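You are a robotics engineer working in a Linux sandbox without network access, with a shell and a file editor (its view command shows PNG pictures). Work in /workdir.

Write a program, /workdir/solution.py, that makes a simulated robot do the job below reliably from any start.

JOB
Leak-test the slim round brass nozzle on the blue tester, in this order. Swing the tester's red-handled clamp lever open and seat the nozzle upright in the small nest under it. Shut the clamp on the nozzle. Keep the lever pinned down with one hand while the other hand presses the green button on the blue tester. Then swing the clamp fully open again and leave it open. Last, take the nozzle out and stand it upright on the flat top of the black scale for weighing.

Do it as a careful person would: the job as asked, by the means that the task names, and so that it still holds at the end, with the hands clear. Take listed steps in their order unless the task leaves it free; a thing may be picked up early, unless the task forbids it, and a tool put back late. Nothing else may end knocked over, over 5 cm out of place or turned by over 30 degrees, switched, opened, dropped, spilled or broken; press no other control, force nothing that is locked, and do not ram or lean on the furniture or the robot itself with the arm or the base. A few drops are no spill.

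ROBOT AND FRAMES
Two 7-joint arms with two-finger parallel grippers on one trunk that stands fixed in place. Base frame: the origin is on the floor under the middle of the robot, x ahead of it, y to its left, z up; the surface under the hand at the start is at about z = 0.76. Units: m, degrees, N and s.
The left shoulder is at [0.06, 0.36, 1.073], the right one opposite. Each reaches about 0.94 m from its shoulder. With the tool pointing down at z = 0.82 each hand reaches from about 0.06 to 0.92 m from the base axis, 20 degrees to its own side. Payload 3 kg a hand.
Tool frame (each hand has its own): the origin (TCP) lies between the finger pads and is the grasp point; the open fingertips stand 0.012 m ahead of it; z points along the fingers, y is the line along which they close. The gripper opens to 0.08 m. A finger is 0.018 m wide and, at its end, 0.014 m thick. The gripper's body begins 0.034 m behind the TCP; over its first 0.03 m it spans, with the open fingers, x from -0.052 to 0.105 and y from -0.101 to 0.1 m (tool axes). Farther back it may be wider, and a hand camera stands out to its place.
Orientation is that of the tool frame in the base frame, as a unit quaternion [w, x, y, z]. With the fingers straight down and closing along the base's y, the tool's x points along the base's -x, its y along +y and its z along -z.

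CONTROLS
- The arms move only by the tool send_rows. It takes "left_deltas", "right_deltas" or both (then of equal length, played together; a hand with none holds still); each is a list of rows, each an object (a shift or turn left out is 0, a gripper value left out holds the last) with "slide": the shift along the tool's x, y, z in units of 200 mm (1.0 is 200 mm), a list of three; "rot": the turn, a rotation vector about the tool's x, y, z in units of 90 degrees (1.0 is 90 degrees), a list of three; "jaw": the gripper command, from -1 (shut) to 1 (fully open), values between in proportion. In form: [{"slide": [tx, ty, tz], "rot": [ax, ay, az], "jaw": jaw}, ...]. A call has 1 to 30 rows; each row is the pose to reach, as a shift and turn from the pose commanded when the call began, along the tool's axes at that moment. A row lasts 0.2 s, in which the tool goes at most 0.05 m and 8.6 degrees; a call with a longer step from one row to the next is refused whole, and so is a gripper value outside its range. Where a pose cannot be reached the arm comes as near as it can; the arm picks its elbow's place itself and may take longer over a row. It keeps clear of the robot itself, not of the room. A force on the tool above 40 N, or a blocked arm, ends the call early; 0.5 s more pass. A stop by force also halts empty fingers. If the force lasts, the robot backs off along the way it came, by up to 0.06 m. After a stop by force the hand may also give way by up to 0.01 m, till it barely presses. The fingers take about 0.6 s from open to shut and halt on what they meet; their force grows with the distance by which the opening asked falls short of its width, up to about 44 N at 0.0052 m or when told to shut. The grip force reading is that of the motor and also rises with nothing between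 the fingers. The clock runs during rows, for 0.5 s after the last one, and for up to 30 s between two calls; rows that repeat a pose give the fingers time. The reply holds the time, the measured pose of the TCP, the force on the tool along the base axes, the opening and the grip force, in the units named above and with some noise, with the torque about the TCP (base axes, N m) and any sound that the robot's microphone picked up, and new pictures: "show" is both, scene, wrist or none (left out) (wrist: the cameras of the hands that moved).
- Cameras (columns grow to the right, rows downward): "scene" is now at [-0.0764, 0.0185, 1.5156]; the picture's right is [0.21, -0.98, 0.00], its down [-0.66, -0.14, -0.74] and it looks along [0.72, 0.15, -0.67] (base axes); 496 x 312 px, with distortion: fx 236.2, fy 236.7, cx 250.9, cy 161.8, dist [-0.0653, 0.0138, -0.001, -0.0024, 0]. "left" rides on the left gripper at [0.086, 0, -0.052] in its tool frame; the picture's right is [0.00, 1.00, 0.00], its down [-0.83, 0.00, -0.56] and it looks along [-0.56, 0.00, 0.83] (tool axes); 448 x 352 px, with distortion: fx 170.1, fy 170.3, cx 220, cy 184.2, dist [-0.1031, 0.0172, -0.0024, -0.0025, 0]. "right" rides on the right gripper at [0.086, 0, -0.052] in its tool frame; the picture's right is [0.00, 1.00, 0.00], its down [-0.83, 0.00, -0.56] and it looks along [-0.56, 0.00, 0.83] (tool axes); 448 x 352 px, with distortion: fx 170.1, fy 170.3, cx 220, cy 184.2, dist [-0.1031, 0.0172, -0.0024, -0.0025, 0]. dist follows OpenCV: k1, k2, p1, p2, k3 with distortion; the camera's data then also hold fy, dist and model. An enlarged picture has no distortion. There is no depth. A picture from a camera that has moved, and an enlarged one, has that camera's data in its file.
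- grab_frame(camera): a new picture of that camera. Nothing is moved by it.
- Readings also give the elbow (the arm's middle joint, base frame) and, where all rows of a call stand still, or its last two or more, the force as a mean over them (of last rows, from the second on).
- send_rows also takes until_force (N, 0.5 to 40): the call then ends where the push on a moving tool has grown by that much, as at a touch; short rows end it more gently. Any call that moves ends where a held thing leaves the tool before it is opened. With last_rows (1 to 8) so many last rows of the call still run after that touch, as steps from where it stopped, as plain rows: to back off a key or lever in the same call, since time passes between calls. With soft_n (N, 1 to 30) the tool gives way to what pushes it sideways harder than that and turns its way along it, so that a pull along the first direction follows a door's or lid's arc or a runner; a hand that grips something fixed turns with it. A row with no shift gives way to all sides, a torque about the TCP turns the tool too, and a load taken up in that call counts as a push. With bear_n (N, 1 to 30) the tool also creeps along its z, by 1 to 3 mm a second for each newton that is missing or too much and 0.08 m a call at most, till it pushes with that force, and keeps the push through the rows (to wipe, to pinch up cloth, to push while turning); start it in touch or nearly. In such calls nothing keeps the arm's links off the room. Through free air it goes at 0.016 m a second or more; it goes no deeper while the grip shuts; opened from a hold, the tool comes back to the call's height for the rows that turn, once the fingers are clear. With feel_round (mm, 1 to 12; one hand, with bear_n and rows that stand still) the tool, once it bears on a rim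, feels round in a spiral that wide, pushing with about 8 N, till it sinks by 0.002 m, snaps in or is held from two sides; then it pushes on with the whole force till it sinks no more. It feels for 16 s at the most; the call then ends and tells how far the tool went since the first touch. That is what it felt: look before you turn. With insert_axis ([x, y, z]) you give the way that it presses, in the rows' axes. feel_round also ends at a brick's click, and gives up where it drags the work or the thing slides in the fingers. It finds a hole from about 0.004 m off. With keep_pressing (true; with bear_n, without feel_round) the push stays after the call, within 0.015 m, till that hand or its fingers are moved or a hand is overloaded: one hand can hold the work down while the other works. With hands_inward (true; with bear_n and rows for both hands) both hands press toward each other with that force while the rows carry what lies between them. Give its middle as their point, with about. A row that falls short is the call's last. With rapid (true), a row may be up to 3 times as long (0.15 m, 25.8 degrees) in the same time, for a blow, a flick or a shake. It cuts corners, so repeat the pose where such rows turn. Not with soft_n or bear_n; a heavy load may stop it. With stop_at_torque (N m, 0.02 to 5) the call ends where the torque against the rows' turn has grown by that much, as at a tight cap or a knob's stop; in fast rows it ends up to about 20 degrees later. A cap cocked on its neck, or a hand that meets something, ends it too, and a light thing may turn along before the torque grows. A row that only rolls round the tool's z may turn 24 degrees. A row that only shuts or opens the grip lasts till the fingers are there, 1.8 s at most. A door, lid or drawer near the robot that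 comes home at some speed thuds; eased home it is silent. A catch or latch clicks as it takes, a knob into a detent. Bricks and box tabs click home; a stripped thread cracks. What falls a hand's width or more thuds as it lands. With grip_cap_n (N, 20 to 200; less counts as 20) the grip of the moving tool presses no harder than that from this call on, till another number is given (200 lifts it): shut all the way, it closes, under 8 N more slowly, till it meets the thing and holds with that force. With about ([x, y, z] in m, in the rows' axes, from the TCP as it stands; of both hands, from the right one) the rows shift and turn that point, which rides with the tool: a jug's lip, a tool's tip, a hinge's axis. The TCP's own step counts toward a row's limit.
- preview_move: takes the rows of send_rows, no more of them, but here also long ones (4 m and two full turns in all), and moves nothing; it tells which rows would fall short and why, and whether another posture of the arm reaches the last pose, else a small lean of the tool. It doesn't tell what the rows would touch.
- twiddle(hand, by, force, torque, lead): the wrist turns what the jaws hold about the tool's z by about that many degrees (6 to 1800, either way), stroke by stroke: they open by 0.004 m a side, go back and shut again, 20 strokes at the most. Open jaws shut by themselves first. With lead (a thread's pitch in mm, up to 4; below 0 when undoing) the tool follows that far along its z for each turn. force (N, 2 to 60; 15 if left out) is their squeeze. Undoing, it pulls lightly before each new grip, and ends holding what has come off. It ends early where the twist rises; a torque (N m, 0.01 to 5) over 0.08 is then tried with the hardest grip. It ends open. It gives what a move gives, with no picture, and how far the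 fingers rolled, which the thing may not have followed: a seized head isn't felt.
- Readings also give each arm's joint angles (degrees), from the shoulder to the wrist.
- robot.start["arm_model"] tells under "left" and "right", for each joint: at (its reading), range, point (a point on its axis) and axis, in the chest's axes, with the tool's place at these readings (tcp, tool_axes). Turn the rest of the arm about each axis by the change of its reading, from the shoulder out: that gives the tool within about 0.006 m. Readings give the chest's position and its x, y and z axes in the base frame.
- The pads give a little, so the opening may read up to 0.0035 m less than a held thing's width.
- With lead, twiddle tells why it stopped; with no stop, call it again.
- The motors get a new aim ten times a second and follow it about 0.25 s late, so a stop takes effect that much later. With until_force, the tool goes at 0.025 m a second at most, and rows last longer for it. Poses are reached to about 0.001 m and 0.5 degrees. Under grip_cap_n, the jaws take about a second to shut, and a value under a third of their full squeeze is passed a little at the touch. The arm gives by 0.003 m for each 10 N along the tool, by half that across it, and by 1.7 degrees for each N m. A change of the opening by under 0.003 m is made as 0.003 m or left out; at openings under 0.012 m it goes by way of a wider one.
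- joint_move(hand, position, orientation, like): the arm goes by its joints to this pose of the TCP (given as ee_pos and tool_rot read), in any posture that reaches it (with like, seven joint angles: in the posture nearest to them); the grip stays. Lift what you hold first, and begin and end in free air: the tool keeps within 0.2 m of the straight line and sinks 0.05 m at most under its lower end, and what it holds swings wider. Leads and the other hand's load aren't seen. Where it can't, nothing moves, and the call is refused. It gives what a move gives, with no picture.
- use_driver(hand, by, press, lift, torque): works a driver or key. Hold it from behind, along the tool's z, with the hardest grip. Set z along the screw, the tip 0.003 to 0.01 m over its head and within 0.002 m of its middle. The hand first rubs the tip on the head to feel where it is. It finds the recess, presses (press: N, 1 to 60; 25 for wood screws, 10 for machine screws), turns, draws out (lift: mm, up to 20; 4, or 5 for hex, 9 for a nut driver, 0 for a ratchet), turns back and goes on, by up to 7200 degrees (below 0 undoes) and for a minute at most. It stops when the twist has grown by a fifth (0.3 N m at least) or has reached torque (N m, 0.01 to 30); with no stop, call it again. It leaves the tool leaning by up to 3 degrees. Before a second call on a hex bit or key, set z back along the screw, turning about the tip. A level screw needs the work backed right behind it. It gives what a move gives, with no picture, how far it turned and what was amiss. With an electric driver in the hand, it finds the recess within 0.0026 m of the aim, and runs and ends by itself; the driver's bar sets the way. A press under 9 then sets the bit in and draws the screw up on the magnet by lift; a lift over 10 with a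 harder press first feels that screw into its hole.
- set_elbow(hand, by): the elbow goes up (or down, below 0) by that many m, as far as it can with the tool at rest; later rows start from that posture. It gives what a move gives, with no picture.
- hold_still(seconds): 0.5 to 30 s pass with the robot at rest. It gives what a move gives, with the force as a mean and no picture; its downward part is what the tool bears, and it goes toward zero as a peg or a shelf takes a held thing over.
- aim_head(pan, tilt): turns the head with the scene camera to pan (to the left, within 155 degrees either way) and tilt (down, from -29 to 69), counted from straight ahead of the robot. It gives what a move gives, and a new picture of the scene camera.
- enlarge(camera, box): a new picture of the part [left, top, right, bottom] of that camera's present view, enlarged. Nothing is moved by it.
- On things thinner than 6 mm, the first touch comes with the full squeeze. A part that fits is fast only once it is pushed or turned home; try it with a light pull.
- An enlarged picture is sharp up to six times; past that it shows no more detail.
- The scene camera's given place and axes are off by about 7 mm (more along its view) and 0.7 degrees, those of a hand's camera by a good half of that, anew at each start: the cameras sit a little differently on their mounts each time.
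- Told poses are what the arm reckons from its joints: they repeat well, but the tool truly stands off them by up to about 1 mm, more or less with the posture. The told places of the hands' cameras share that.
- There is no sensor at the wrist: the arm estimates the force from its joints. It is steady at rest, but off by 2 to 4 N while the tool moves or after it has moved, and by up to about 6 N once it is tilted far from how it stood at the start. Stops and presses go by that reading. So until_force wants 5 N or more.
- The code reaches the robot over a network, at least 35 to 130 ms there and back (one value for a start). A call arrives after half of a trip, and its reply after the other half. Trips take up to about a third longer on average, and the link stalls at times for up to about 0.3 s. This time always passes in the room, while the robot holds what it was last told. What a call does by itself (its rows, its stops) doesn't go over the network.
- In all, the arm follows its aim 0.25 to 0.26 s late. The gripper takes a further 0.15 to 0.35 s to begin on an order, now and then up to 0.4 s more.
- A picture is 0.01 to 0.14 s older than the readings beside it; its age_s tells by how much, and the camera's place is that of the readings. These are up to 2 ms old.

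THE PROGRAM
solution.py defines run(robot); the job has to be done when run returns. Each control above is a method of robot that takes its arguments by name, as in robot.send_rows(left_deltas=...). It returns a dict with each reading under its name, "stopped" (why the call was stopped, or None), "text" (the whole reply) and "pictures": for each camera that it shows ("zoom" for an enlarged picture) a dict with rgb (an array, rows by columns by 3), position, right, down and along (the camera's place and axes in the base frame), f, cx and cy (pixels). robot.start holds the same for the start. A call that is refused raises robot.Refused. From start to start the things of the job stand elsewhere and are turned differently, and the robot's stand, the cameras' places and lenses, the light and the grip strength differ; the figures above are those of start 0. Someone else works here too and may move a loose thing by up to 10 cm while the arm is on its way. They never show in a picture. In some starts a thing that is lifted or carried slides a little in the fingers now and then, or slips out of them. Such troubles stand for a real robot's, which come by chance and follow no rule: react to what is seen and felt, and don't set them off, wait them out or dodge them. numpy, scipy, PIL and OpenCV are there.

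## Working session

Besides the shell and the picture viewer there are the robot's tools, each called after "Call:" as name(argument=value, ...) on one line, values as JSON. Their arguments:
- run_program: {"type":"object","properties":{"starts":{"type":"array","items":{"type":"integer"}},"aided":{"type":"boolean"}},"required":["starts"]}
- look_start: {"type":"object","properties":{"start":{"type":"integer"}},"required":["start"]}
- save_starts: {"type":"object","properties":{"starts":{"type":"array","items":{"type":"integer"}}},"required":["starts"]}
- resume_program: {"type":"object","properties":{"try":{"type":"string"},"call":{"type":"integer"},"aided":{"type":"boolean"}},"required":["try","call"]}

Start 0 reads:
t: 0.0
left_ee_pos: [0.5879, 0.1982, 1.2439]
left_tool_rot: [0.0, 0.001, 1.0, 0.0]
left_force: [0.0, 0.0, 0.0]
left_torque: [0.0, 0.0, 0.0]
left_opening: 0.08
left_grasp_force: 0.0
left_joint angles: [12.7, -1.2, 4.3, 94.5, 0.1, 86.7, 16.9]
left_elbow: [0.1332, 0.3369, 1.391]
right_ee_pos: [0.5468, -0.321, 1.2554]
right_tool_rot: [0.0, 0.0, 1.0, 0.0]
right_force: [0.0, 0.0, 0.0]
right_torque: [0.0, 0.0, 0.0]
right_opening: 0.08
right_grasp_force: 0.0
right_joint angles: [0.1, -12.4, 3.9, 105.2, 0.8, 87.2, 3.9]
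right_elbow: [0.0721, -0.354, 1.3988]
chest position: [-0.0, -0.0001, 1.0729]
chest axes: [[1.0, -0.0002, 0.0], [0.0002, 1.0, 0.0], [0.0, 0.0, 1.0]]
head pan, tilt: [11.9, 42.2]
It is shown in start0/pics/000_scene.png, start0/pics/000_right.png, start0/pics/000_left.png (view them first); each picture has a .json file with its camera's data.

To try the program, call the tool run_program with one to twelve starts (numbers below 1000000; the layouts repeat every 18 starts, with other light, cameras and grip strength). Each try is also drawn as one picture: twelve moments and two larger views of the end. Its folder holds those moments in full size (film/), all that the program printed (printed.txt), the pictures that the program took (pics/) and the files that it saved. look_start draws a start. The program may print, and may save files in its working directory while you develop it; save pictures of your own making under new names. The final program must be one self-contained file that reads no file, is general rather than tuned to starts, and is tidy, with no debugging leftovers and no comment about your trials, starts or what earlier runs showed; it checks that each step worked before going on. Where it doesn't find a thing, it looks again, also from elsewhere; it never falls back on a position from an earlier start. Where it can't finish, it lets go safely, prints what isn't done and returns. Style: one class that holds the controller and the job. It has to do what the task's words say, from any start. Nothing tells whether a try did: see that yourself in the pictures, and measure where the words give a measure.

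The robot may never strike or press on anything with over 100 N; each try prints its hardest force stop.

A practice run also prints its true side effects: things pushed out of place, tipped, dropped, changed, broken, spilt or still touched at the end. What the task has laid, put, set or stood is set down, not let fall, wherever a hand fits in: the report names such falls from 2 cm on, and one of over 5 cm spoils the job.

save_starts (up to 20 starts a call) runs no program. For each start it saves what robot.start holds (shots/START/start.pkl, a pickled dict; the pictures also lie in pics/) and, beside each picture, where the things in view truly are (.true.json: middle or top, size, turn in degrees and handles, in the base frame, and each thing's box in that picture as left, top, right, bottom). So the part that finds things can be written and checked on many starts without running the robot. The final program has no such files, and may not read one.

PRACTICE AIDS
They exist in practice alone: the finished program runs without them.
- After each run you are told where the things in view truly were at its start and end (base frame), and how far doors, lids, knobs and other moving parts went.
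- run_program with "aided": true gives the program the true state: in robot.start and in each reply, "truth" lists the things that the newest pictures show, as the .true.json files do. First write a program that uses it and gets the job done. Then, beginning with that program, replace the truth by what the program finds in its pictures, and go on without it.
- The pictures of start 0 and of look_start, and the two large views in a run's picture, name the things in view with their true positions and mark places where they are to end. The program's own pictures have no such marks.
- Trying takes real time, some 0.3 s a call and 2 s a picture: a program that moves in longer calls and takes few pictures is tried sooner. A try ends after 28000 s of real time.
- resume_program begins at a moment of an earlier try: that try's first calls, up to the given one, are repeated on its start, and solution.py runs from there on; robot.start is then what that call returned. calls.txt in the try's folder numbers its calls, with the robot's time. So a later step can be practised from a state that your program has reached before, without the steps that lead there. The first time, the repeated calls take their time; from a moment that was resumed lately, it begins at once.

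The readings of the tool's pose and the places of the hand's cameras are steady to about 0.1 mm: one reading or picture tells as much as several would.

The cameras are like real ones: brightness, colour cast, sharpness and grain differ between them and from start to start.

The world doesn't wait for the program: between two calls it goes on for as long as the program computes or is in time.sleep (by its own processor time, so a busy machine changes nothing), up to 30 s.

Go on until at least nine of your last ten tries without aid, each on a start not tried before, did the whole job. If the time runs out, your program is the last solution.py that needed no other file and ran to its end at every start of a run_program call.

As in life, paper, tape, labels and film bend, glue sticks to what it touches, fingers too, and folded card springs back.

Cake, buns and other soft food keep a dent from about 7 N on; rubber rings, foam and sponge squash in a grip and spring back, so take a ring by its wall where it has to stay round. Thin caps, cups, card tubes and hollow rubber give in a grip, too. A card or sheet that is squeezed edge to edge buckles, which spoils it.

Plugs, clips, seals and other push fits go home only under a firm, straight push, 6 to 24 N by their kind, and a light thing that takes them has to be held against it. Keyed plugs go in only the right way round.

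```bash
cd /workdir; ls -laR . | head -50; cat start0/pics/*.json; nproc; free -g; python3 -c "import cv2, scipy, numpy; print(cv2.__version__, scipy.__version__, numpy.__version__)"
```

```text
.:
total 16
drwxr-xr-x  4 agent agent 4096 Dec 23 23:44 .
drwxr-xr-x 22 root  root  4096 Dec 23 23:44 ..
drwxr-xr-x  2 agent agent 4096 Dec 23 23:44 pics
drwxr-xr-x  3 agent agent 4096 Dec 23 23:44 start0

./pics:
total 8
drwxr-xr-x 2 agent agent 4096 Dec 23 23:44 .
drwxr-xr-x 4 agent agent 4096 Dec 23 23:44 ..

./start0:
total 12
drwxr-xr-x 3 agent agent 4096 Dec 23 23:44 .
drwxr-xr-x 4 agent agent 4096 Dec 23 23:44 ..
drwxr-xr-x 2 agent agent 4096 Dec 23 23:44 pics

./start0/pics:
total 756
drwxr-xr-x 2 agent agent   4096 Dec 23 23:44 .
drwxr-xr-x 3 agent agent   4096 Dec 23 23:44 ..
-rw-r--r-- 1 agent agent    272 Jan  1  1970 000_left.json
-rw-r--r-- 1 agent agent 242862 Jan  1  1970 000_left.png
-rw-r--r-- 1 agent agent    275 Jan  1  1970 000_right.json
-rw-r--r-- 1 agent agent 246979 Jan  1  1970 000_right.png
-rw-r--r-- 1 agent agent    277 Jan  1  1970 000_scene.json
-rw-r--r-- 1 agent agent 255634 Jan  1  1970 000_scene.png
{"position": [0.5016, 0.1991, 1.2959], "right": [0.0003, 1.0, 0.0003], "down": [0.8266, -0.0005, 0.5629], "along": [0.5629, 0.0, -0.8266], "f": 170.1, "cx": 220.0, "cy": 184.2, "fy": 170.3, "dist": [-0.1031, 0.0172, -0.0024, -0.0025, 0], "model": "radial", "age_s": 0.049}{"position": [0.4598, -0.3207, 1.3072], "right": [-0.0016, 1.0, 0.0005], "down": [0.8273, 0.001, 0.5617], "along": [0.5617, 0.0012, -0.8273], "f": 170.1, "cx": 220.0, "cy": 184.2, "fy": 170.3, "dist": [-0.1031, 0.0172, -0.0024, -0.0025, 0], "model": "radial", "age_s": 0.038}{"position": [-0.0764, 0.0185, 1.5156], "right": [0.2065, -0.9784, 0.0], "down": [-0.6574, -0.1387, -0.7407],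 "along": [0.7247, 0.153, -0.6718], "f": 236.2, "cx": 250.9, "cy": 161.8, "fy": 236.7, "dist": [-0.0653, 0.0138, -0.001, -0.0024, 0], "model": "radial", "age_s": 0.021}2
               total        used        free      shared  buff/cache   available
Mem:               3           0           3           0           0           3
Swap:              0           0           0
4.12.0 1.16.1 2.3.5
```

View /workdir/start0/pics/000_scene.png

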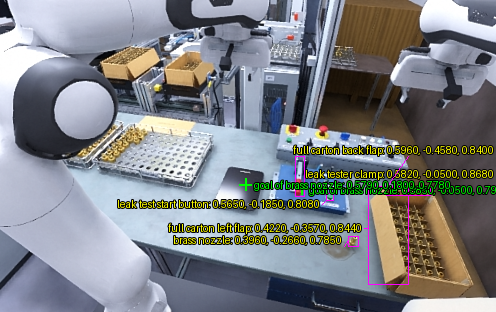

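View /workdir/start0/pics/000_right.png

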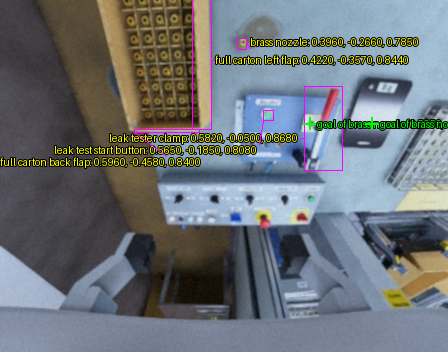

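View /workdir/start0/pics/000_left.png

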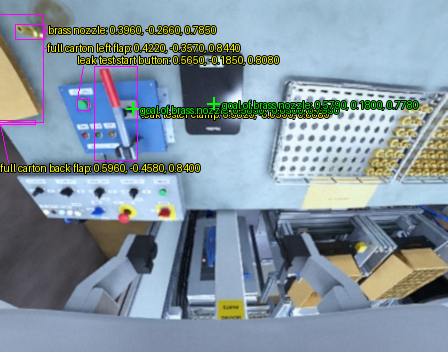

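Call:
save_starts(starts=[0,1,2,3,4,5,6,7,8,9,10,11,12,13,14,15,16,17])

```text
shots/0: start.pkl, pics/000_scene.true.json, pics/000_right.true.json, pics/000_left.true.json
shots/1: start.pkl, pics/000_scene.true.json, pics/000_right.true.json, pics/000_left.true.json
shots/2: start.pkl, pics/000_scene.true.json, pics/000_right.true.json, pics/000_left.true.json
shots/3: start.pkl, pics/000_scene.true.json, pics/000_right.true.json, pics/000_left.true.json
shots/4: start.pkl, pics/000_scene.true.json, pics/000_right.true.json, pics/000_left.true.json
shots/5: start.pkl, pics/000_scene.true.json, pics/000_right.true.json, pics/000_left.true.json
shots/6: start.pkl, pics/000_scene.true.json, pics/000_right.true.json, pics/000_left.true.json
shots/7: start.pkl, pics/000_scene.true.json, pics/000_right.true.json, pics/000_left.true.json
shots/8: start.pkl, pics/000_scene.true.json, pics/000_right.true.json, pics/000_left.true.json
shots/9: start.pkl, pics/000_scene.true.json, pics/000_right.true.json, pics/000_left.true.json
shots/10: start.pkl, pics/000_scene.true.json, pics/000_right.true.json, pics/000_left.true.json
shots/11: start.pkl, pics/000_scene.true.json, pics/000_right.true.json, pics/000_left.true.json
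shots/12: start.pkl, pics/000_scene.true.json, pics/000_right.true.json, pics/000_left.true.json
shots/13: start.pkl, pics/000_scene.true.json, pics/000_right.true.json, pics/000_left.true.json
shots/14: start.pkl, pics/000_scene.true.json, pics/000_right.true.json, pics/000_left.true.json
shots/15: start.pkl, pics/000_scene.true.json, pics/000_right.true.json, pics/000_left.true.json
shots/16: start.pkl, pics/000_scene.true.json, pics/000_right.true.json, pics/000_left.true.json
shots/17: start.pkl, pics/000_scene.true.json, pics/000_right.true.json, pics/000_left.true.json
```

Call:
look_start(start=1)

```text
t: 0.0
left_ee_pos: [0.5213, 0.1828, 1.2491]
left_tool_rot: [0.0, 0.0, 1.0, 0.0]
left_force: [0.0, 0.0, 0.0]
left_torque: [0.0, 0.0, 0.0]
left_opening: 0.0799
left_grasp_force: 0.1
left_joint angles: [12.4, -11.7, 7.6, 105.3, 1.5, 86.2, 19.7]
left_elbow: [0.074, 0.3459, 1.399]
right_ee_pos: [0.6174, -0.2669, 1.1658]
right_tool_rot: [0.0, 0.0, 1.0, 0.0]
right_force: [0.0, 0.0, 0.0]
right_torque: [0.0, 0.0, 0.0]
right_opening: 0.0799
right_grasp_force: 0.0
right_joint angles: [5.1, 0.4, 4.4, 104.1, 0.0, 75.5, 9.5]
right_elbow: [0.143, -0.346, 1.3879]
chest position: [0.0001, 0.0001, 1.0731]
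chest axes: [[1.0, -0.0002, 0.0], [0.0002, 1.0, 0.0], [0.0, 0.0, 1.0]]
head pan, tilt: [6.6, 42.6]
pictures: runs/002_start1/pics/000_scene.png, runs/002_start1/pics/000_right.png, runs/002_start1/pics/000_left.png
```

```bash
cd /workdir; ls -R shots/0 runs; for c in scene left right; do python3 -m json.tool shots/0/pics/000_$c.true.json | tr -d ' \n'; echo; echo; done; python3 -c "
import pickle
d=pickle.load(open('shots/0/start.pkl','rb'))
for k,v in d.items():
    if k=='pictures':
        for c,p in v.items(): print(c,{a:(b if a!='rgb' else b.shape) for a,b in p.items()})
    else: print(k,repr(v))
"
```

```text
runs:
002_start1

runs/002_start1:
pics

runs/002_start1/pics:
000_left.json
000_left.png
000_right.json
000_right.png
000_scene.json
000_scene.png

shots/0:
pics
start.pkl

shots/0/pics:
000_left.json
000_left.png
000_left.true.json
000_right.json
000_right.png
000_right.true.json
000_scene.json
000_scene.png
000_scene.true.json
{"time_s":0.0,"things":[{"name":"leaktesterclamp","centre":[0.582,-0.05,0.868],"handles":[[0.52,-0.05,0.874]],"moves":"turns","axis":[0.0,1.0,0.0],"pivot":[0.685,-0.05,0.867],"now":-0.0,"shut_open":[0.0,100.0],"box":[295,156,304,196]},{"name":"brassnozzle","centre":[0.396,-0.266,0.785],"size":[0.022,0.022,0.05],"yaw":7.0,"tilt":0,"foot_top_z":[0.76,0.81],"box":[348,236,358,246]},{"name":"leaktesternest","top":[0.585,-0.05,0.795],"size":[0.02,0.02],"yaw":-90.0},{"name":"leakteststartbutton","centre":[0.565,-0.185,0.808],"handles":[[0.565,-0.185,0.812]],"moves":"slides","axis":[0.0,0.0,-1.0],"now":-0.0,"shut_open":[0.0,0.005],"box":[326,193,333,200]},{"name":"partsscalepan","top":[0.579,0.18,0.778],"size":[0.146,0.14],"yaw":-90.0},{"name":"fullcartonleftflap","centre":[0.422,-0.357,0.844],"handles":[[0.422,-0.351,0.815]],"moves":"turns","axis":[-1.0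,0.0,0.0],"pivot":[0.422,-0.366,0.887],"now":258.0,"shut_open":[0.0,240.0],"box":[368,186,408,284]},{"name":"fullcartonbackflap","centre":[0.596,-0.458,0.84],"handles":[[0.601,-0.458,0.811]],"moves":"turns","axis":[0.0,1.0,0.0],"pivot":[0.589,-0.458,0.883],"now":260.0,"shut_open":[0.0,240.0],"box":[386,187,430,195]}]}

{"time_s":0.0,"things":[{"name":"leaktesterclamp","centre":[0.582,-0.05,0.868],"handles":[[0.52,-0.05,0.874]],"moves":"turns","axis":[0.0,1.0,0.0],"pivot":[0.685,-0.05,0.867],"now":-0.0,"shut_open":[0.0,100.0],"box":[94,66,137,160]},{"name":"brassnozzle","centre":[0.396,-0.266,0.785],"size":[0.022,0.022,0.05],"yaw":7.0,"tilt":0,"foot_top_z":[0.76,0.81],"box":[15,24,44,39]},{"name":"leaktesternest","top":[0.585,-0.05,0.795],"size":[0.02,0.02],"yaw":-90.0},{"name":"leakteststartbutton","centre":[0.565,-0.185,0.808],"handles":[[0.565,-0.185,0.812]],"moves":"slides","axis":[0.0,0.0,-1.0],"now":-0.0,"shut_open":[0.0,0.005],"box":[77,99,89,110]},{"name":"partsscalepan","top":[0.579,0.18,0.778],"size":[0.146,0.14],"yaw":-90.0},{"name":"fullcartonleftflap","centre":[0.422,-0.357,0.844],"handles":[[0.422,-0.351,0.815]],"moves":"turns","axis":[-1.0,0.0,0.0],"pivot":[0.422,-0.366,0.887],"now":258.0,"shut_open":[0.0,240.0],"box":[-23,14,43,122]},{"name":"fullcartonbackflap","centre":[0.596,-0.458,0.84],"handles":[[0.601,-0.458,0.811]],"moves":"turns","axis":[0.0,1.0,0.0],"pivot":[0.589,-0.458,0.883],"now":260.0,"shut_open":[0.0,240.0],"box":[-18,120,35,124]}]}

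{"time_s":0.0,"things":[{"name":"leaktesterclamp","centre":[0.582,-0.05,0.868],"handles":[[0.52,-0.05,0.874]],"moves":"turns","axis":[0.0,1.0,0.0],"pivot":[0.685,-0.05,0.867],"now":-0.0,"shut_open":[0.0,100.0],"box":[304,86,342,170]},{"name":"brassnozzle","centre":[0.396,-0.266,0.785],"size":[0.022,0.022,0.05],"yaw":7.0,"tilt":0,"foot_top_z":[0.76,0.81],"box":[237,38,246,49]},{"name":"leaktesternest","top":[0.585,-0.05,0.795],"size":[0.02,0.02],"yaw":-90.0},{"name":"leakteststartbutton","centre":[0.565,-0.185,0.808],"handles":[[0.565,-0.185,0.812]],"moves":"slides","axis":[0.0,0.0,-1.0],"now":-0.0,"shut_open":[0.0,0.005],"box":[263,110,273,120]},{"name":"partsscalepan","top":[0.579,0.18,0.778],"size":[0.146,0.14],"yaw":-90.0},{"name":"fullcartonleftflap","centre":[0.422,-0.357,0.844],"handles":[[0.422,-0.351,0.815]],"moves":"turns","axis":[-1.0,0.0,0.0],"pivot":[0.422,-0.366,0.887],"now":258.0,"shut_open":[0.0,240.0],"box":[192,-9,211,129]},{"name":"fullcartonbackflap","centre":[0.596,-0.458,0.84],"handles":[[0.601,-0.458,0.811]],"moves":"turns","axis":[0.0,1.0,0.0],"pivot":[0.589,-0.458,0.883],"now":260.0,"shut_open":[0.0,240.0],"box":[134,129,199,132]}]}

stopped None
text 't: 0.0\nleft_ee_pos: [0.5879, 0.1982, 1.2439]\nleft_tool_rot: [0.0, 0.001, 1.0, 0.0]\nleft_force: [0.0, 0.0, 0.0]\nleft_torque: [0.0, 0.0, 0.0]\nleft_opening: 0.08\nleft_grasp_force: 0.0\nleft_joint angles: [12.7, -1.2, 4.3, 94.5, 0.1, 86.7, 16.9]\nleft_elbow: [0.1332, 0.3369, 1.391]\nright_ee_pos: [0.5468, -0.321, 1.2554]\nright_tool_rot: [0.0, 0.0, 1.0, 0.0]\nright_force: [0.0, 0.0, 0.0]\nright_torque: [0.0, 0.0, 0.0]\nright_opening: 0.08\nright_grasp_force: 0.0\nright_joint angles: [0.1, -12.4, 3.9, 105.2, 0.8, 87.2, 3.9]\nright_elbow: [0.0721, -0.354, 1.3988]\nchest position: [-0.0, -0.0001, 1.0729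]\nchest axes: [[1.0, -0.0002, 0.0], [0.0002, 1.0, 0.0], [0.0, 0.0, 1.0]]\nhead pan, tilt: [11.9, 42.2]'
t 0.0
left_ee_pos [0.5879, 0.1982, 1.2439]
left_tool_rot [0.0, 0.001, 1.0, 0.0]
left_force [0.0, 0.0, 0.0]
left_torque [0.0, 0.0, 0.0]
left_opening 0.08
left_grasp_force 0.0
left_joint angles [12.7, -1.2, 4.3, 94.5, 0.1, 86.7, 16.9]
left_elbow [0.1332, 0.3369, 1.391]
right_ee_pos [0.5468, -0.321, 1.2554]
right_tool_rot [0.0, 0.0, 1.0, 0.0]
right_force [0.0, 0.0, 0.0]
right_torque [0.0, 0.0, 0.0]
right_opening 0.08
right_grasp_force 0.0
right_joint angles [0.1, -12.4, 3.9, 105.2, 0.8, 87.2, 3.9]
right_elbow [0.0721, -0.354, 1.3988]
chest position [-0.0, -0.0001, 1.0729]
chest axes [[1.0, -0.0002, 0.0], [0.0002, 1.0, 0.0], [0.0, 0.0, 1.0]]
head pan, tilt [11.9, 42.2]
scene {'position': array([-0.0764,  0.0185,  1.5156]), 'right': array([ 0.2065, -0.9784,  0.    ]), 'down': array([-0.6574, -0.1387, -0.7407]), 'along': array([ 0.7247,  0.153 , -0.6718]), 'f': 236.2, 'cx': 250.9, 'cy': 161.8, 'fy': 236.7, 'dist': array([-0.0653,  0.0138, -0.001 , -0.0024,  0.    ]), 'model': 'radial', 'age_s': 0.021, 'rgb': (312, 496, 3)}
right {'position': array([ 0.4598, -0.3207,  1.3072]), 'right': array([-1.6e-03,  1.0e+00,  5.0e-04]), 'down': array([0.8273, 0.001 , 0.5617]), 'along': array([ 0.5617,  0.0012, -0.8273]), 'f': 170.1, 'cx': 220.0, 'cy': 184.2, 'fy': 170.3, 'dist': array([-0.1031,  0.0172, -0.0024, -0.0025,  0.    ]), 'model': 'radial', 'age_s': 0.038, 'rgb': (352, 448, 3)}
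left {'position': array([0.5016, 0.1991, 1.2959]), 'right': array([3.e-04, 1.e+00, 3.e-04]), 'down': array([ 8.266e-01, -5.000e-04,  5.629e-01]), 'along': array([ 0.5629,  0.    , -0.8266]), 'f': 170.1, 'cx': 220.0, 'cy': 184.2, 'fy': 170.3, 'dist': array([-0.1031,  0.0172, -0.0024, -0.0025,  0.    ]), 'model': 'radial', 'age_s': 0.049, 'rgb': (352, 448, 3)}
arm_model {'left': {'at': [12.72, -1.2, 4.25, 94.48, 0.09, 86.67, 16.92], 'range': [[-164.0, 164.0], [-99.0, 99.0], [-164.0, 164.0], [6.0, 174.0], [-164.0, 164.0], [-33.0, 179.0], [-209.0, 119.0]], 'point': [[0.06, 0.36, 0.0], [0.06, 0.36, 0.0], [0.0536, 0.3615, 0.3159], [0.1325, 0.3374, 0.3176], [0.5036, 0.224, 0.378], [0.5036, 0.224, 0.378], [0.5879, 0.1983, 0.271]], 'axis': [[0.0, 0.0, -1.0], [0.2202, 0.9755, 0.0], [0.0204, -0.0046, -0.9998], [0.2919, 0.9564, 0.0015], [-0.9549, 0.2913, 0.0574], [0.2918, 0.9565, 0.0], [-0.0007, 0.0002, 1.0]], 'slides': [False, False, False, False, False, False, False], 'tcp': [0.5879, 0.1983, 0.171], 'tool_axes': [[-1.0, 0.0008, -0.0007], [0.0008, 1.0, -0.0002], [0.0007, -0.0002, -1.0]]}, 'right': {'at': [0.14, -12.42, 3.89, 105.25, 0.85, 87.19, 3.85], 'range': [[-164.0, 164.0], [-99.0, 99.0], [-164.0, 164.0], [6.0, 174.0], [-164.0, 164.0], [-33.0, 179.0], [-209.0, 119.0]], 'point': [[0.06, -0.36, 0.0], [0.06, -0.36, 0.0], [-0.008, -0.3602, 0.3086], [0.0724, -0.3544, 0.3263], [0.459, -0.3268, 0.3896], [0.459, -0.3268, 0.3896], [0.5467, -0.3208, 0.2825]], 'axis': [[0.0, 0.0, 1.0], [-0.0025, 1.0, 0.0], [-0.2152, -0.0005, 0.9766], [-0.0688, 0.9975, -0.0146], [0.9964, 0.068, -0.0498], [-0.068, 0.9977, 0.0001], [-0.0008, 0.0001, -1.0]], 'slides': [False, False, False, False, False, False, False], 'tcp': [0.5467, -0.3208, 0.1825], 'tool_axes': [[-1.0, -0.0009, 0.0008], [-0.0009, 1.0, 0.0001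], [-0.0008, 0.0001, -1.0]]}}
```

```bash
cd /workdir; cat > tr.py <<'E'
import json,pickle,sys
def truth(s):
    T={}
    for c in ('scene','left','right'):
        for t in json.load(open(f'shots/{s}/pics/000_{c}.true.json'))['things']:
            T.setdefault(t['name'],t)
    return T
if __name__=='__main__':
  for s in map(int,sys.argv[1:]):
    T=truth(s); d=pickle.load(open(f'shots/{s}/start.pkl','rb'))
    print('---',s,d['left_ee_pos'],d['right_ee_pos'],d['chest position'],d['head pan, tilt'])
    for n,t in T.items():
        print('  ',n,{k:v for k,v in t.items() if k not in('name','box','moves')})
E
python3 tr.py $(seq 0 17) | grep -v flap
```

```text
--- 0 [0.5879, 0.1982, 1.2439] [0.5468, -0.321, 1.2554] [-0.0, -0.0001, 1.0729] [11.9, 42.2]
   leak tester clamp {'centre': [0.582, -0.05, 0.868], 'handles': [[0.52, -0.05, 0.874]], 'axis': [0.0, 1.0, 0.0], 'pivot': [0.685, -0.05, 0.867], 'now': -0.0, 'shut_open': [0.0, 100.0]}
   brass nozzle {'centre': [0.396, -0.266, 0.785], 'size': [0.022, 0.022, 0.05], 'yaw': 7.0, 'tilt': 0, 'foot_top_z': [0.76, 0.81]}
   leak tester nest {'top': [0.585, -0.05, 0.795], 'size': [0.02, 0.02], 'yaw': -90.0}
   leak test start button {'centre': [0.565, -0.185, 0.808], 'handles': [[0.565, -0.185, 0.812]], 'axis': [0.0, 0.0, -1.0], 'now': -0.0, 'shut_open': [0.0, 0.005]}
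   parts scale pan {'top': [0.579, 0.18, 0.778], 'size': [0.146, 0.14], 'yaw': -90.0}
--- 1 [0.5213, 0.1828, 1.2491] [0.6174, -0.2669, 1.1658] [0.0001, 0.0001, 1.0731] [6.6, 42.6]
   leak tester clamp {'centre': [0.532, 0.0, 0.868], 'handles': [[0.47, 0.0, 0.874]], 'axis': [0.0, 1.0, 0.0], 'pivot': [0.635, 0.0, 0.867], 'now': -0.0, 'shut_open': [0.0, 100.0]}
   brass nozzle {'centre': [0.353, -0.222, 0.785], 'size': [0.022, 0.022, 0.05], 'yaw': -124.0, 'tilt': 0, 'foot_top_z': [0.76, 0.81]}
   leak tester nest {'top': [0.535, 0.0, 0.795], 'size': [0.02, 0.02], 'yaw': -90.0}
   leak test start button {'centre': [0.515, -0.135, 0.808], 'handles': [[0.515, -0.135, 0.812]], 'axis': [0.0, 0.0, -1.0], 'now': -0.0, 'shut_open': [0.0, 0.005]}
   parts scale pan {'top': [0.471, 0.23, 0.778], 'size': [0.146, 0.14], 'yaw': -90.0}
   left shuttle selector {'centre': [0.79, -0.29, 0.853], 'handles': [[0.79, -0.29, 0.859]], 'axis': [0.0, 0.0, 1.0], 'pivot': [0.79, -0.29, 0.835], 'now': 50.0, 'shut_open': [-50.0, 50.0]}
   right drawer selector {'centre': [0.79, -0.165, 0.853], 'handles': [[0.79, -0.165, 0.859]], 'axis': [0.0, 0.0, 1.0], 'pivot': [0.79, -0.165, 0.835], 'now': 0.0, 'shut_open': [-50.0, 50.0]}
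   right shuttle selector {'centre': [0.79, -0.415, 0.853], 'handles': [[0.79, -0.415, 0.859]], 'axis': [0.0, 0.0, 1.0], 'pivot': [0.79, -0.415, 0.835], 'now': -50.0, 'shut_open': [-50.0, 50.0]}
   brass fitting {'centre': [0.514, -0.34, 0.788], 'size': [0.03, 0.026, 0.05], 'yaw': -34.0, 'tilt': 0, 'foot_top_z': [0.763, 0.813]}
   air supply valve {'centre': [0.885, -0.21, 0.852], 'handles': [[0.885, -0.21, 0.859]], 'axis': [0.0, 0.0, 1.0], 'pivot': [0.885, -0.21, 0.835], 'now': -90.0, 'shut_open': [-90.0, 0.0]}
--- 2 [0.478, 0.2122, 1.181] [0.5108, -0.2421, 1.2514] [0.0001, -0.0001, 1.0732] [-16.4, 42.8]
   leak tester clamp {'centre': [0.632, 0.0, 0.868], 'handles': [[0.57, 0.0, 0.874]], 'axis': [0.0, 1.0, 0.0], 'pivot': [0.735, 0.0, 0.867], 'now': -0.0, 'shut_open': [0.0, 100.0]}
   brass nozzle {'centre': [0.318, 0.016, 0.785], 'size': [0.022, 0.022, 0.05], 'yaw': -69.0, 'tilt': 0, 'foot_top_z': [0.76, 0.81]}
   leak tester nest {'top': [0.635, 0.0, 0.795], 'size': [0.02, 0.02], 'yaw': -90.0}
   leak test start button {'centre': [0.615, -0.135, 0.808], 'handles': [[0.615, -0.135, 0.812]], 'axis': [0.0, 0.0, -1.0], 'now': -0.0, 'shut_open': [0.0, 0.005]}
   parts scale pan {'top': [0.748, 0.23, 0.778], 'size': [0.146, 0.14], 'yaw': -90.0}
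--- 3 [0.6143, 0.0851, 1.1876] [0.5196, -0.3698, 1.2322] [0.0001, -0.0002, 1.0731] [3.6, 42.3]
   leak tester clamp {'centre': [0.582, -0.1, 0.868], 'handles': [[0.52, -0.1, 0.874]], 'axis': [0.0, 1.0, 0.0], 'pivot': [0.685, -0.1, 0.867], 'now': -0.0, 'shut_open': [0.0, 100.0]}
   brass nozzle {'centre': [0.28, -0.169, 0.785], 'size': [0.022, 0.022, 0.05], 'yaw': 141.0, 'tilt': 0, 'foot_top_z': [0.76, 0.81]}
   leak tester nest {'top': [0.585, -0.1, 0.795], 'size': [0.02, 0.02], 'yaw': -90.0}
   leak test start button {'centre': [0.565, -0.235, 0.808], 'handles': [[0.565, -0.235, 0.812]], 'axis': [0.0, 0.0, -1.0], 'now': -0.0, 'shut_open': [0.0, 0.005]}
   parts scale pan {'top': [0.667, 0.13, 0.778], 'size': [0.146, 0.14], 'yaw': -90.0}
   parts scale tare button {'centre': [0.563, 0.075, 0.779], 'handles': [[0.563, 0.075, 0.781]], 'axis': [0.0, 0.0, -1.0], 'now': -0.0, 'shut_open': [0.0, 0.002]}
   parts scale {'centre': [0.649, 0.13, 0.769], 'size': [0.17, 0.22, 0.018], 'yaw': -90.0, 'tilt': 0, 'foot_top_z': [0.76, 0.778]}
   index table button {'centre': [0.842, -0.04, 0.848], 'handles': [[0.842, -0.04, 0.852]], 'axis': [0.0, 0.0, -1.0], 'now': -0.0, 'shut_open': [0.0, 0.005]}
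--- 4 [0.5818, 0.1059, 1.1673] [0.4444, -0.3459, 1.2541] [-0.0001, 0.0, 1.0729] [12.1, 40.6]
   leak tester clamp {'centre': [0.632, -0.1, 0.868], 'handles': [[0.57, -0.1, 0.874]], 'axis': [0.0, 1.0, 0.0], 'pivot': [0.735, -0.1, 0.867], 'now': -0.0, 'shut_open': [0.0, 100.0]}
   brass nozzle {'centre': [0.422, -0.318, 0.785], 'size': [0.022, 0.022, 0.05], 'yaw': -114.0, 'tilt': 0, 'foot_top_z': [0.76, 0.81]}
   leak tester nest {'top': [0.635, -0.1, 0.795], 'size': [0.02, 0.02], 'yaw': -90.0}
   leak test start button {'centre': [0.615, -0.235, 0.808], 'handles': [[0.615, -0.235, 0.812]], 'axis': [0.0, 0.0, -1.0], 'now': -0.0, 'shut_open': [0.0, 0.005]}
   parts scale pan {'top': [0.52, 0.13, 0.778], 'size': [0.146, 0.14], 'yaw': -90.0}
   parts scale {'centre': [0.502, 0.13, 0.769], 'size': [0.17, 0.22, 0.018], 'yaw': -90.0, 'tilt': 0, 'foot_top_z': [0.76, 0.778]}
   parts scale tare button {'centre': [0.416, 0.075, 0.779], 'handles': [[0.416, 0.075, 0.781]], 'axis': [0.0, 0.0, -1.0], 'now': -0.0, 'shut_open': [0.0, 0.002]}
--- 5 [0.6694, 0.2023, 1.1672] [0.4955, -0.276, 1.1625] [-0.0, 0.0001, 1.073] [5.5, 52.4]
   leak tester clamp {'centre': [0.532, -0.05, 0.868], 'handles': [[0.47, -0.05, 0.874]], 'axis': [0.0, 1.0, 0.0], 'pivot': [0.635, -0.05, 0.867], 'now': -0.0, 'shut_open': [0.0, 100.0]}
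   brass nozzle {'centre': [0.296, -0.201, 0.785], 'size': [0.022, 0.022, 0.05], 'yaw': -112.0, 'tilt': 0, 'foot_top_z': [0.76, 0.81]}
   leak tester nest {'top': [0.535, -0.05, 0.795], 'size': [0.02, 0.02], 'yaw': -90.0}
   leak test start button {'centre': [0.515, -0.185, 0.808], 'handles': [[0.515, -0.185, 0.812]], 'axis': [0.0, 0.0, -1.0], 'now': -0.0, 'shut_open': [0.0, 0.005]}
   parts scale pan {'top': [0.497, 0.18, 0.778], 'size': [0.146, 0.14], 'yaw': -90.0}
   index table button {'centre': [0.792, 0.01, 0.848], 'handles': [[0.792, 0.01, 0.852]], 'axis': [0.0, 0.0, -1.0], 'now': -0.0, 'shut_open': [0.0, 0.005]}
   brass fitting {'centre': [0.408, -0.39, 0.788], 'size': [0.03, 0.026, 0.05], 'yaw': -85.0, 'tilt': 0, 'foot_top_z': [0.763, 0.813]}
--- 6 [0.5209, 0.0848, 1.1649] [0.5058, -0.3501, 1.2028] [-0.0, -0.0001, 1.0731] [-9.0, 50.9]
   leak tester clamp {'centre': [0.582, -0.1, 0.868], 'handles': [[0.52, -0.1, 0.874]], 'axis': [0.0, 1.0, 0.0], 'pivot': [0.685, -0.1, 0.867], 'now': -0.0, 'shut_open': [0.0, 100.0]}
   brass nozzle {'centre': [0.39, -0.191, 0.785], 'size': [0.022, 0.022, 0.05], 'yaw': 22.0, 'tilt': 0, 'foot_top_z': [0.76, 0.81]}
   leak tester nest {'top': [0.585, -0.1, 0.795], 'size': [0.02, 0.02], 'yaw': -90.0}
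   leak test start button {'centre': [0.565, -0.235, 0.808], 'handles': [[0.565, -0.235, 0.812]], 'axis': [0.0, 0.0, -1.0], 'now': -0.0, 'shut_open': [0.0, 0.005]}
   parts scale pan {'top': [0.507, 0.13, 0.778], 'size': [0.146, 0.14], 'yaw': -90.0}
   parts scale {'centre': [0.489, 0.13, 0.769], 'size': [0.17, 0.22, 0.018], 'yaw': -90.0, 'tilt': 0, 'foot_top_z': [0.76, 0.778]}
   parts scale tare button {'centre': [0.403, 0.075, 0.779], 'handles': [[0.403, 0.075, 0.781]], 'axis': [0.0, 0.0, -1.0], 'now': -0.0, 'shut_open': [0.0, 0.002]}
   brass fitting {'centre': [0.493, -0.44, 0.788], 'size': [0.03, 0.026, 0.05], 'yaw': -48.0, 'tilt': 0, 'foot_top_z': [0.763, 0.813]}
--- 7 [0.6046, 0.2483, 1.1955] [0.5929, -0.3066, 1.2176] [-0.0001, 0.0, 1.0727] [-14.1, 53.4]
   leak tester clamp {'centre': [0.582, 0.0, 0.868], 'handles': [[0.52, 0.0, 0.874]], 'axis': [0.0, 1.0, 0.0], 'pivot': [0.685, 0.0, 0.867], 'now': -0.0, 'shut_open': [0.0, 100.0]}
   brass nozzle {'centre': [0.277, -0.231, 0.785], 'size': [0.022, 0.022, 0.05], 'yaw': 101.0, 'tilt': 0, 'foot_top_z': [0.76, 0.81]}
   leak tester nest {'top': [0.585, 0.0, 0.795], 'size': [0.02, 0.02], 'yaw': -90.0}
   leak test start button {'centre': [0.565, -0.135, 0.808], 'handles': [[0.565, -0.135, 0.812]], 'axis': [0.0, 0.0, -1.0], 'now': -0.0, 'shut_open': [0.0, 0.005]}
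   parts scale pan {'top': [0.605, 0.23, 0.778], 'size': [0.146, 0.14], 'yaw': -90.0}
   parts scale {'centre': [0.587, 0.23, 0.769], 'size': [0.17, 0.22, 0.018], 'yaw': -90.0, 'tilt': 0, 'foot_top_z': [0.76, 0.778]}
   brass fitting {'centre': [0.564, -0.34, 0.788], 'size': [0.03, 0.026, 0.05], 'yaw': -34.0, 'tilt': 0, 'foot_top_z': [0.763, 0.813]}
   parts scale tare button {'centre': [0.501, 0.175, 0.779], 'handles': [[0.501, 0.175, 0.781]], 'axis': [0.0, 0.0, -1.0], 'now': -0.0, 'shut_open': [0.0, 0.002]}
   left shuttle selector {'centre': [0.84, -0.29, 0.853], 'handles': [[0.84, -0.29, 0.859]], 'axis': [0.0, 0.0, 1.0], 'pivot': [0.84, -0.29, 0.835], 'now': 50.0, 'shut_open': [-50.0, 50.0]}
--- 8 [0.5546, 0.1911, 1.1801] [0.5343, -0.2321, 1.1846] [-0.0, -0.0001, 1.0729] [10.1, 45.3]
   leak tester clamp {'centre': [0.632, 0.0, 0.868], 'handles': [[0.57, 0.0, 0.874]], 'axis': [0.0, 1.0, 0.0], 'pivot': [0.735, 0.0, 0.867], 'now': -0.0, 'shut_open': [0.0, 100.0]}
   brass nozzle {'centre': [0.447, -0.157, 0.785], 'size': [0.022, 0.022, 0.05], 'yaw': -85.0, 'tilt': 0, 'foot_top_z': [0.76, 0.81]}
   leak tester nest {'top': [0.635, 0.0, 0.795], 'size': [0.02, 0.02], 'yaw': -90.0}
   leak test start button {'centre': [0.615, -0.135, 0.808], 'handles': [[0.615, -0.135, 0.812]], 'axis': [0.0, 0.0, -1.0], 'now': -0.0, 'shut_open': [0.0, 0.005]}
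   parts scale pan {'top': [0.554, 0.23, 0.778], 'size': [0.146, 0.14], 'yaw': -90.0}
   parts scale {'centre': [0.536, 0.23, 0.769], 'size': [0.17, 0.22, 0.018], 'yaw': -90.0, 'tilt': 0, 'foot_top_z': [0.76, 0.778]}
   brass fitting {'centre': [0.543, -0.34, 0.788], 'size': [0.03, 0.026, 0.05], 'yaw': -48.0, 'tilt': 0, 'foot_top_z': [0.763, 0.813]}
   parts scale tare button {'centre': [0.45, 0.175, 0.779], 'handles': [[0.45, 0.175, 0.781]], 'axis': [0.0, 0.0, -1.0], 'now': -0.0, 'shut_open': [0.0, 0.002]}
   full carton {'centre': [0.472, -0.408, 0.822], 'size': [0.18, 0.33, 0.125], 'yaw': -90.0, 'tilt': 0, 'foot_top_z': [0.76, 0.885]}
--- 9 [0.6592, 0.1474, 1.1716] [0.5007, -0.3833, 1.2159] [-0.0001, -0.0001, 1.0731] [-9.5, 51.0]
   leak tester clamp {'centre': [0.532, -0.1, 0.868], 'handles': [[0.47, -0.1, 0.874]], 'axis': [0.0, 1.0, 0.0], 'pivot': [0.635, -0.1, 0.867], 'now': -0.0, 'shut_open': [0.0, 100.0]}
   brass nozzle {'centre': [0.311, -0.283, 0.785], 'size': [0.022, 0.022, 0.05], 'yaw': -94.0, 'tilt': 0, 'foot_top_z': [0.76, 0.81]}
   leak tester nest {'top': [0.535, -0.1, 0.795], 'size': [0.02, 0.02], 'yaw': -90.0}
   leak test start button {'centre': [0.515, -0.235, 0.808], 'handles': [[0.515, -0.235, 0.812]], 'axis': [0.0, 0.0, -1.0], 'now': -0.0, 'shut_open': [0.0, 0.005]}
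   parts scale pan {'top': [0.553, 0.13, 0.778], 'size': [0.146, 0.14], 'yaw': -90.0}
   index table button {'centre': [0.792, -0.04, 0.848], 'handles': [[0.792, -0.04, 0.852]], 'axis': [0.0, 0.0, -1.0], 'now': -0.0, 'shut_open': [0.0, 0.005]}
   parts scale {'centre': [0.535, 0.13, 0.769], 'size': [0.17, 0.22, 0.018], 'yaw': -90.0, 'tilt': 0, 'foot_top_z': [0.76, 0.778]}
   brass fitting {'centre': [0.514, -0.44, 0.788], 'size': [0.03, 0.026, 0.05], 'yaw': -34.0, 'tilt': 0, 'foot_top_z': [0.763, 0.813]}
   main switch {'centre': [0.885, -0.05, 0.852], 'handles': [[0.885, -0.05, 0.859]], 'axis': [0.0, 0.0, 1.0], 'pivot': [0.885, -0.05, 0.835], 'now': -90.0, 'shut_open': [-90.0, 0.0]}
--- 10 [0.5025, 0.1289, 1.1789] [0.5559, -0.381, 1.2299] [0.0002, 0.0001, 1.0729] [-11.5, 43.3]
   leak tester clamp {'centre': [0.582, -0.05, 0.868], 'handles': [[0.52, -0.05, 0.874]], 'axis': [0.0, 1.0, 0.0], 'pivot': [0.685, -0.05, 0.867], 'now': -0.0, 'shut_open': [0.0, 100.0]}
   brass nozzle {'centre': [0.305, -0.135, 0.785], 'size': [0.022, 0.022, 0.05], 'yaw': -82.0, 'tilt': 0, 'foot_top_z': [0.76, 0.81]}
   leak tester nest {'top': [0.585, -0.05, 0.795], 'size': [0.02, 0.02], 'yaw': -90.0}
   leak test start button {'centre': [0.565, -0.185, 0.808], 'handles': [[0.565, -0.185, 0.812]], 'axis': [0.0, 0.0, -1.0], 'now': -0.0, 'shut_open': [0.0, 0.005]}
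   parts scale pan {'top': [0.638, 0.227, 0.778], 'size': [0.146, 0.14], 'yaw': -90.0}
   parts scale tare button {'centre': [0.534, 0.172, 0.779], 'handles': [[0.534, 0.172, 0.781]], 'axis': [0.0, 0.0, -1.0], 'now': -0.0, 'shut_open': [0.0, 0.002]}
   parts scale {'centre': [0.62, 0.227, 0.769], 'size': [0.17, 0.22, 0.018], 'yaw': -90.0, 'tilt': 0, 'foot_top_z': [0.76, 0.778]}
   brass fitting {'centre': [0.564, -0.39, 0.788], 'size': [0.03, 0.026, 0.05], 'yaw': -34.0, 'tilt': 0, 'foot_top_z': [0.763, 0.813]}
--- 11 [0.6379, 0.1322, 1.167] [0.4603, -0.3025, 1.2275] [-0.0002, -0.0, 1.0731] [-17.9, 47.6]
   leak tester clamp {'centre': [0.532, -0.05, 0.868], 'handles': [[0.47, -0.05, 0.874]], 'axis': [0.0, 1.0, 0.0], 'pivot': [0.635, -0.05, 0.867], 'now': -0.0, 'shut_open': [0.0, 100.0]}
   brass nozzle {'centre': [0.302, -0.085, 0.785], 'size': [0.022, 0.022, 0.05], 'yaw': -21.0, 'tilt': 0, 'foot_top_z': [0.76, 0.81]}
   leak tester nest {'top': [0.535, -0.05, 0.795], 'size': [0.02, 0.02], 'yaw': -90.0}
   leak test start button {'centre': [0.515, -0.185, 0.808], 'handles': [[0.515, -0.185, 0.812]], 'axis': [0.0, 0.0, -1.0], 'now': -0.0, 'shut_open': [0.0, 0.005]}
   parts scale pan {'top': [0.542, 0.18, 0.778], 'size': [0.146, 0.14], 'yaw': -90.0}
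   index table button {'centre': [0.792, 0.01, 0.848], 'handles': [[0.792, 0.01, 0.852]], 'axis': [0.0, 0.0, -1.0], 'now': -0.0, 'shut_open': [0.0, 0.005]}
   left drawer selector {'centre': [0.79, -0.09, 0.853], 'handles': [[0.79, -0.09, 0.859]], 'axis': [0.0, 0.0, 1.0], 'pivot': [0.79, -0.09, 0.835], 'now': 0.0, 'shut_open': [-50.0, 50.0]}
   parts scale {'centre': [0.524, 0.18, 0.769], 'size': [0.17, 0.22, 0.018], 'yaw': -90.0, 'tilt': 0, 'foot_top_z': [0.76, 0.778]}
   main switch {'centre': [0.885, 0.0, 0.852], 'handles': [[0.885, 0.0, 0.859]], 'axis': [0.0, 0.0, 1.0], 'pivot': [0.885, 0.0, 0.835], 'now': -90.0, 'shut_open': [-90.0, 0.0]}
   parts scale tare button {'centre': [0.438, 0.125, 0.779], 'handles': [[0.438, 0.125, 0.781]], 'axis': [0.0, 0.0, -1.0], 'now': -0.0, 'shut_open': [0.0, 0.002]}
   brass fitting {'centre': [0.443, -0.39, 0.788], 'size': [0.03, 0.026, 0.05], 'yaw': -48.0, 'tilt': 0, 'foot_top_z': [0.763, 0.813]}
--- 12 [0.5724, 0.1366, 1.2128] [0.549, -0.3128, 1.2614] [0.0001, -0.0001, 1.073] [-2.3, 48.1]
   leak tester clamp {'centre': [0.532, -0.05, 0.868], 'handles': [[0.47, -0.05, 0.874]], 'axis': [0.0, 1.0, 0.0], 'pivot': [0.635, -0.05, 0.867], 'now': -0.0, 'shut_open': [0.0, 100.0]}
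   brass nozzle {'centre': [0.234, -0.091, 0.785], 'size': [0.022, 0.022, 0.05], 'yaw': -6.0, 'tilt': 0, 'foot_top_z': [0.76, 0.81]}
   leak tester nest {'top': [0.535, -0.05, 0.795], 'size': [0.02, 0.02], 'yaw': -90.0}
   leak test start button {'centre': [0.515, -0.185, 0.808], 'handles': [[0.515, -0.185, 0.812]], 'axis': [0.0, 0.0, -1.0], 'now': -0.0, 'shut_open': [0.0, 0.005]}
   parts scale pan {'top': [0.462, 0.18, 0.778], 'size': [0.146, 0.14], 'yaw': -90.0}
   index table button {'centre': [0.792, 0.01, 0.848], 'handles': [[0.792, 0.01, 0.852]], 'axis': [0.0, 0.0, -1.0], 'now': -0.0, 'shut_open': [0.0, 0.005]}
--- 13 [0.4681, 0.2309, 1.2527] [0.5365, -0.19, 1.2456] [-0.0001, -0.0, 1.0732] [-6.5, 50.5]
   leak tester clamp {'centre': [0.582, 0.0, 0.868], 'handles': [[0.52, 0.0, 0.874]], 'axis': [0.0, 1.0, 0.0], 'pivot': [0.685, 0.0, 0.867], 'now': -0.0, 'shut_open': [0.0, 100.0]}
   brass nozzle {'centre': [0.258, 0.164, 0.785], 'size': [0.022, 0.022, 0.05], 'yaw': 105.0, 'tilt': 0, 'foot_top_z': [0.76, 0.81]}
   leak tester nest {'top': [0.585, 0.0, 0.795], 'size': [0.02, 0.02], 'yaw': -90.0}
   leak test start button {'centre': [0.565, -0.135, 0.808], 'handles': [[0.565, -0.135, 0.812]], 'axis': [0.0, 0.0, -1.0], 'now': -0.0, 'shut_open': [0.0, 0.005]}
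   parts scale pan {'top': [0.468, 0.23, 0.778], 'size': [0.146, 0.14], 'yaw': -90.0}
--- 14 [0.6597, 0.1886, 1.2069] [0.4697, -0.2964, 1.1779] [0.0001, 0.0001, 1.073] [-16.5, 50.9]
   leak tester clamp {'centre': [0.582, -0.05, 0.868], 'handles': [[0.52, -0.05, 0.874]], 'axis': [0.0, 1.0, 0.0], 'pivot': [0.685, -0.05, 0.867], 'now': -0.0, 'shut_open': [0.0, 100.0]}
   brass nozzle {'centre': [0.415, -0.06, 0.785], 'size': [0.022, 0.022, 0.05], 'yaw': 102.0, 'tilt': 0, 'foot_top_z': [0.76, 0.81]}
   leak tester nest {'top': [0.585, -0.05, 0.795], 'size': [0.02, 0.02], 'yaw': -90.0}
   leak test start button {'centre': [0.565, -0.185, 0.808], 'handles': [[0.565, -0.185, 0.812]], 'axis': [0.0, 0.0, -1.0], 'now': -0.0, 'shut_open': [0.0, 0.005]}
   parts scale pan {'top': [0.528, 0.18, 0.778], 'size': [0.146, 0.14], 'yaw': -90.0}
   brass fitting {'centre': [0.457, -0.39, 0.788], 'size': [0.03, 0.026, 0.05], 'yaw': -85.0, 'tilt': 0, 'foot_top_z': [0.763, 0.813]}
   full carton {'centre': [0.422, -0.458, 0.822], 'size': [0.18, 0.33, 0.125], 'yaw': -90.0, 'tilt': 0, 'foot_top_z': [0.76, 0.885]}
--- 15 [0.5086, 0.2194, 1.2601] [0.5589, -0.3, 1.2602] [0.0001, 0.0, 1.0731] [15.8, 47.5]
   leak tester clamp {'centre': [0.632, 0.0, 0.868], 'handles': [[0.57, 0.0, 0.874]], 'axis': [0.0, 1.0, 0.0], 'pivot': [0.735, 0.0, 0.867], 'now': -0.0, 'shut_open': [0.0, 100.0]}
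   brass nozzle {'centre': [0.32, -0.005, 0.785], 'size': [0.022, 0.022, 0.05], 'yaw': -93.0, 'tilt': 0, 'foot_top_z': [0.76, 0.81]}
   leak tester nest {'top': [0.635, 0.0, 0.795], 'size': [0.02, 0.02], 'yaw': -90.0}
   leak test start button {'centre': [0.615, -0.135, 0.808], 'handles': [[0.615, -0.135, 0.812]], 'axis': [0.0, 0.0, -1.0], 'now': -0.0, 'shut_open': [0.0, 0.005]}
   parts scale pan {'top': [0.568, 0.23, 0.778], 'size': [0.146, 0.14], 'yaw': -90.0}
--- 16 [0.481, 0.0653, 1.225] [0.5408, -0.4334, 1.17] [-0.0001, -0.0001, 1.0729] [8.7, 49.0]
   leak tester clamp {'centre': [0.582, -0.1, 0.868], 'handles': [[0.52, -0.1, 0.874]], 'axis': [0.0, 1.0, 0.0], 'pivot': [0.685, -0.1, 0.867], 'now': -0.0, 'shut_open': [0.0, 100.0]}
   brass nozzle {'centre': [0.297, -0.088, 0.785], 'size': [0.022, 0.022, 0.05], 'yaw': -175.0, 'tilt': 0, 'foot_top_z': [0.76, 0.81]}
   leak tester nest {'top': [0.585, -0.1, 0.795], 'size': [0.02, 0.02], 'yaw': -90.0}
   leak test start button {'centre': [0.565, -0.235, 0.808], 'handles': [[0.565, -0.235, 0.812]], 'axis': [0.0, 0.0, -1.0], 'now': -0.0, 'shut_open': [0.0, 0.005]}
   parts scale pan {'top': [0.54, 0.13, 0.778], 'size': [0.146, 0.14], 'yaw': -90.0}
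   brass fitting {'centre': [0.529, -0.44, 0.788], 'size': [0.03, 0.026, 0.05], 'yaw': -71.0, 'tilt': 0, 'foot_top_z': [0.763, 0.813]}
--- 17 [0.5517, 0.158, 1.2314] [0.4498, -0.269, 1.2072] [-0.0001, -0.0, 1.0729] [-3.6, 50.0]
   leak tester clamp {'centre': [0.632, -0.1, 0.868], 'handles': [[0.57, -0.1, 0.874]], 'axis': [0.0, 1.0, 0.0], 'pivot': [0.735, -0.1, 0.867], 'now': -0.0, 'shut_open': [0.0, 100.0]}
   brass nozzle {'centre': [0.412, -0.096, 0.785], 'size': [0.022, 0.022, 0.05], 'yaw': -19.0, 'tilt': 0, 'foot_top_z': [0.76, 0.81]}
   leak tester nest {'top': [0.635, -0.1, 0.795], 'size': [0.02, 0.02], 'yaw': -90.0}
   leak test start button {'centre': [0.615, -0.235, 0.808], 'handles': [[0.615, -0.235, 0.812]], 'axis': [0.0, 0.0, -1.0], 'now': -0.0, 'shut_open': [0.0, 0.005]}
   parts scale pan {'top': [0.625, 0.13, 0.778], 'size': [0.146, 0.14], 'yaw': -90.0}
```

```bash
cd /workdir; python3 -c "
import pickle,numpy as np,cv2
for c in ('scene','left','right'):
  ims=[pickle.load(open(f'shots/{s}/start.pkl','rb'))['pictures'][c]['rgb'] for s in range(18)]
  for k in range(2):
    m=np.vstack([np.hstack(ims[k*9+i*3:k*9+i*3+3]) for i in range(3)])
    cv2.imwrite(f'pics/m_{c}{k}.png',m[...,::-1])
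"
```

```text
(no output)
```

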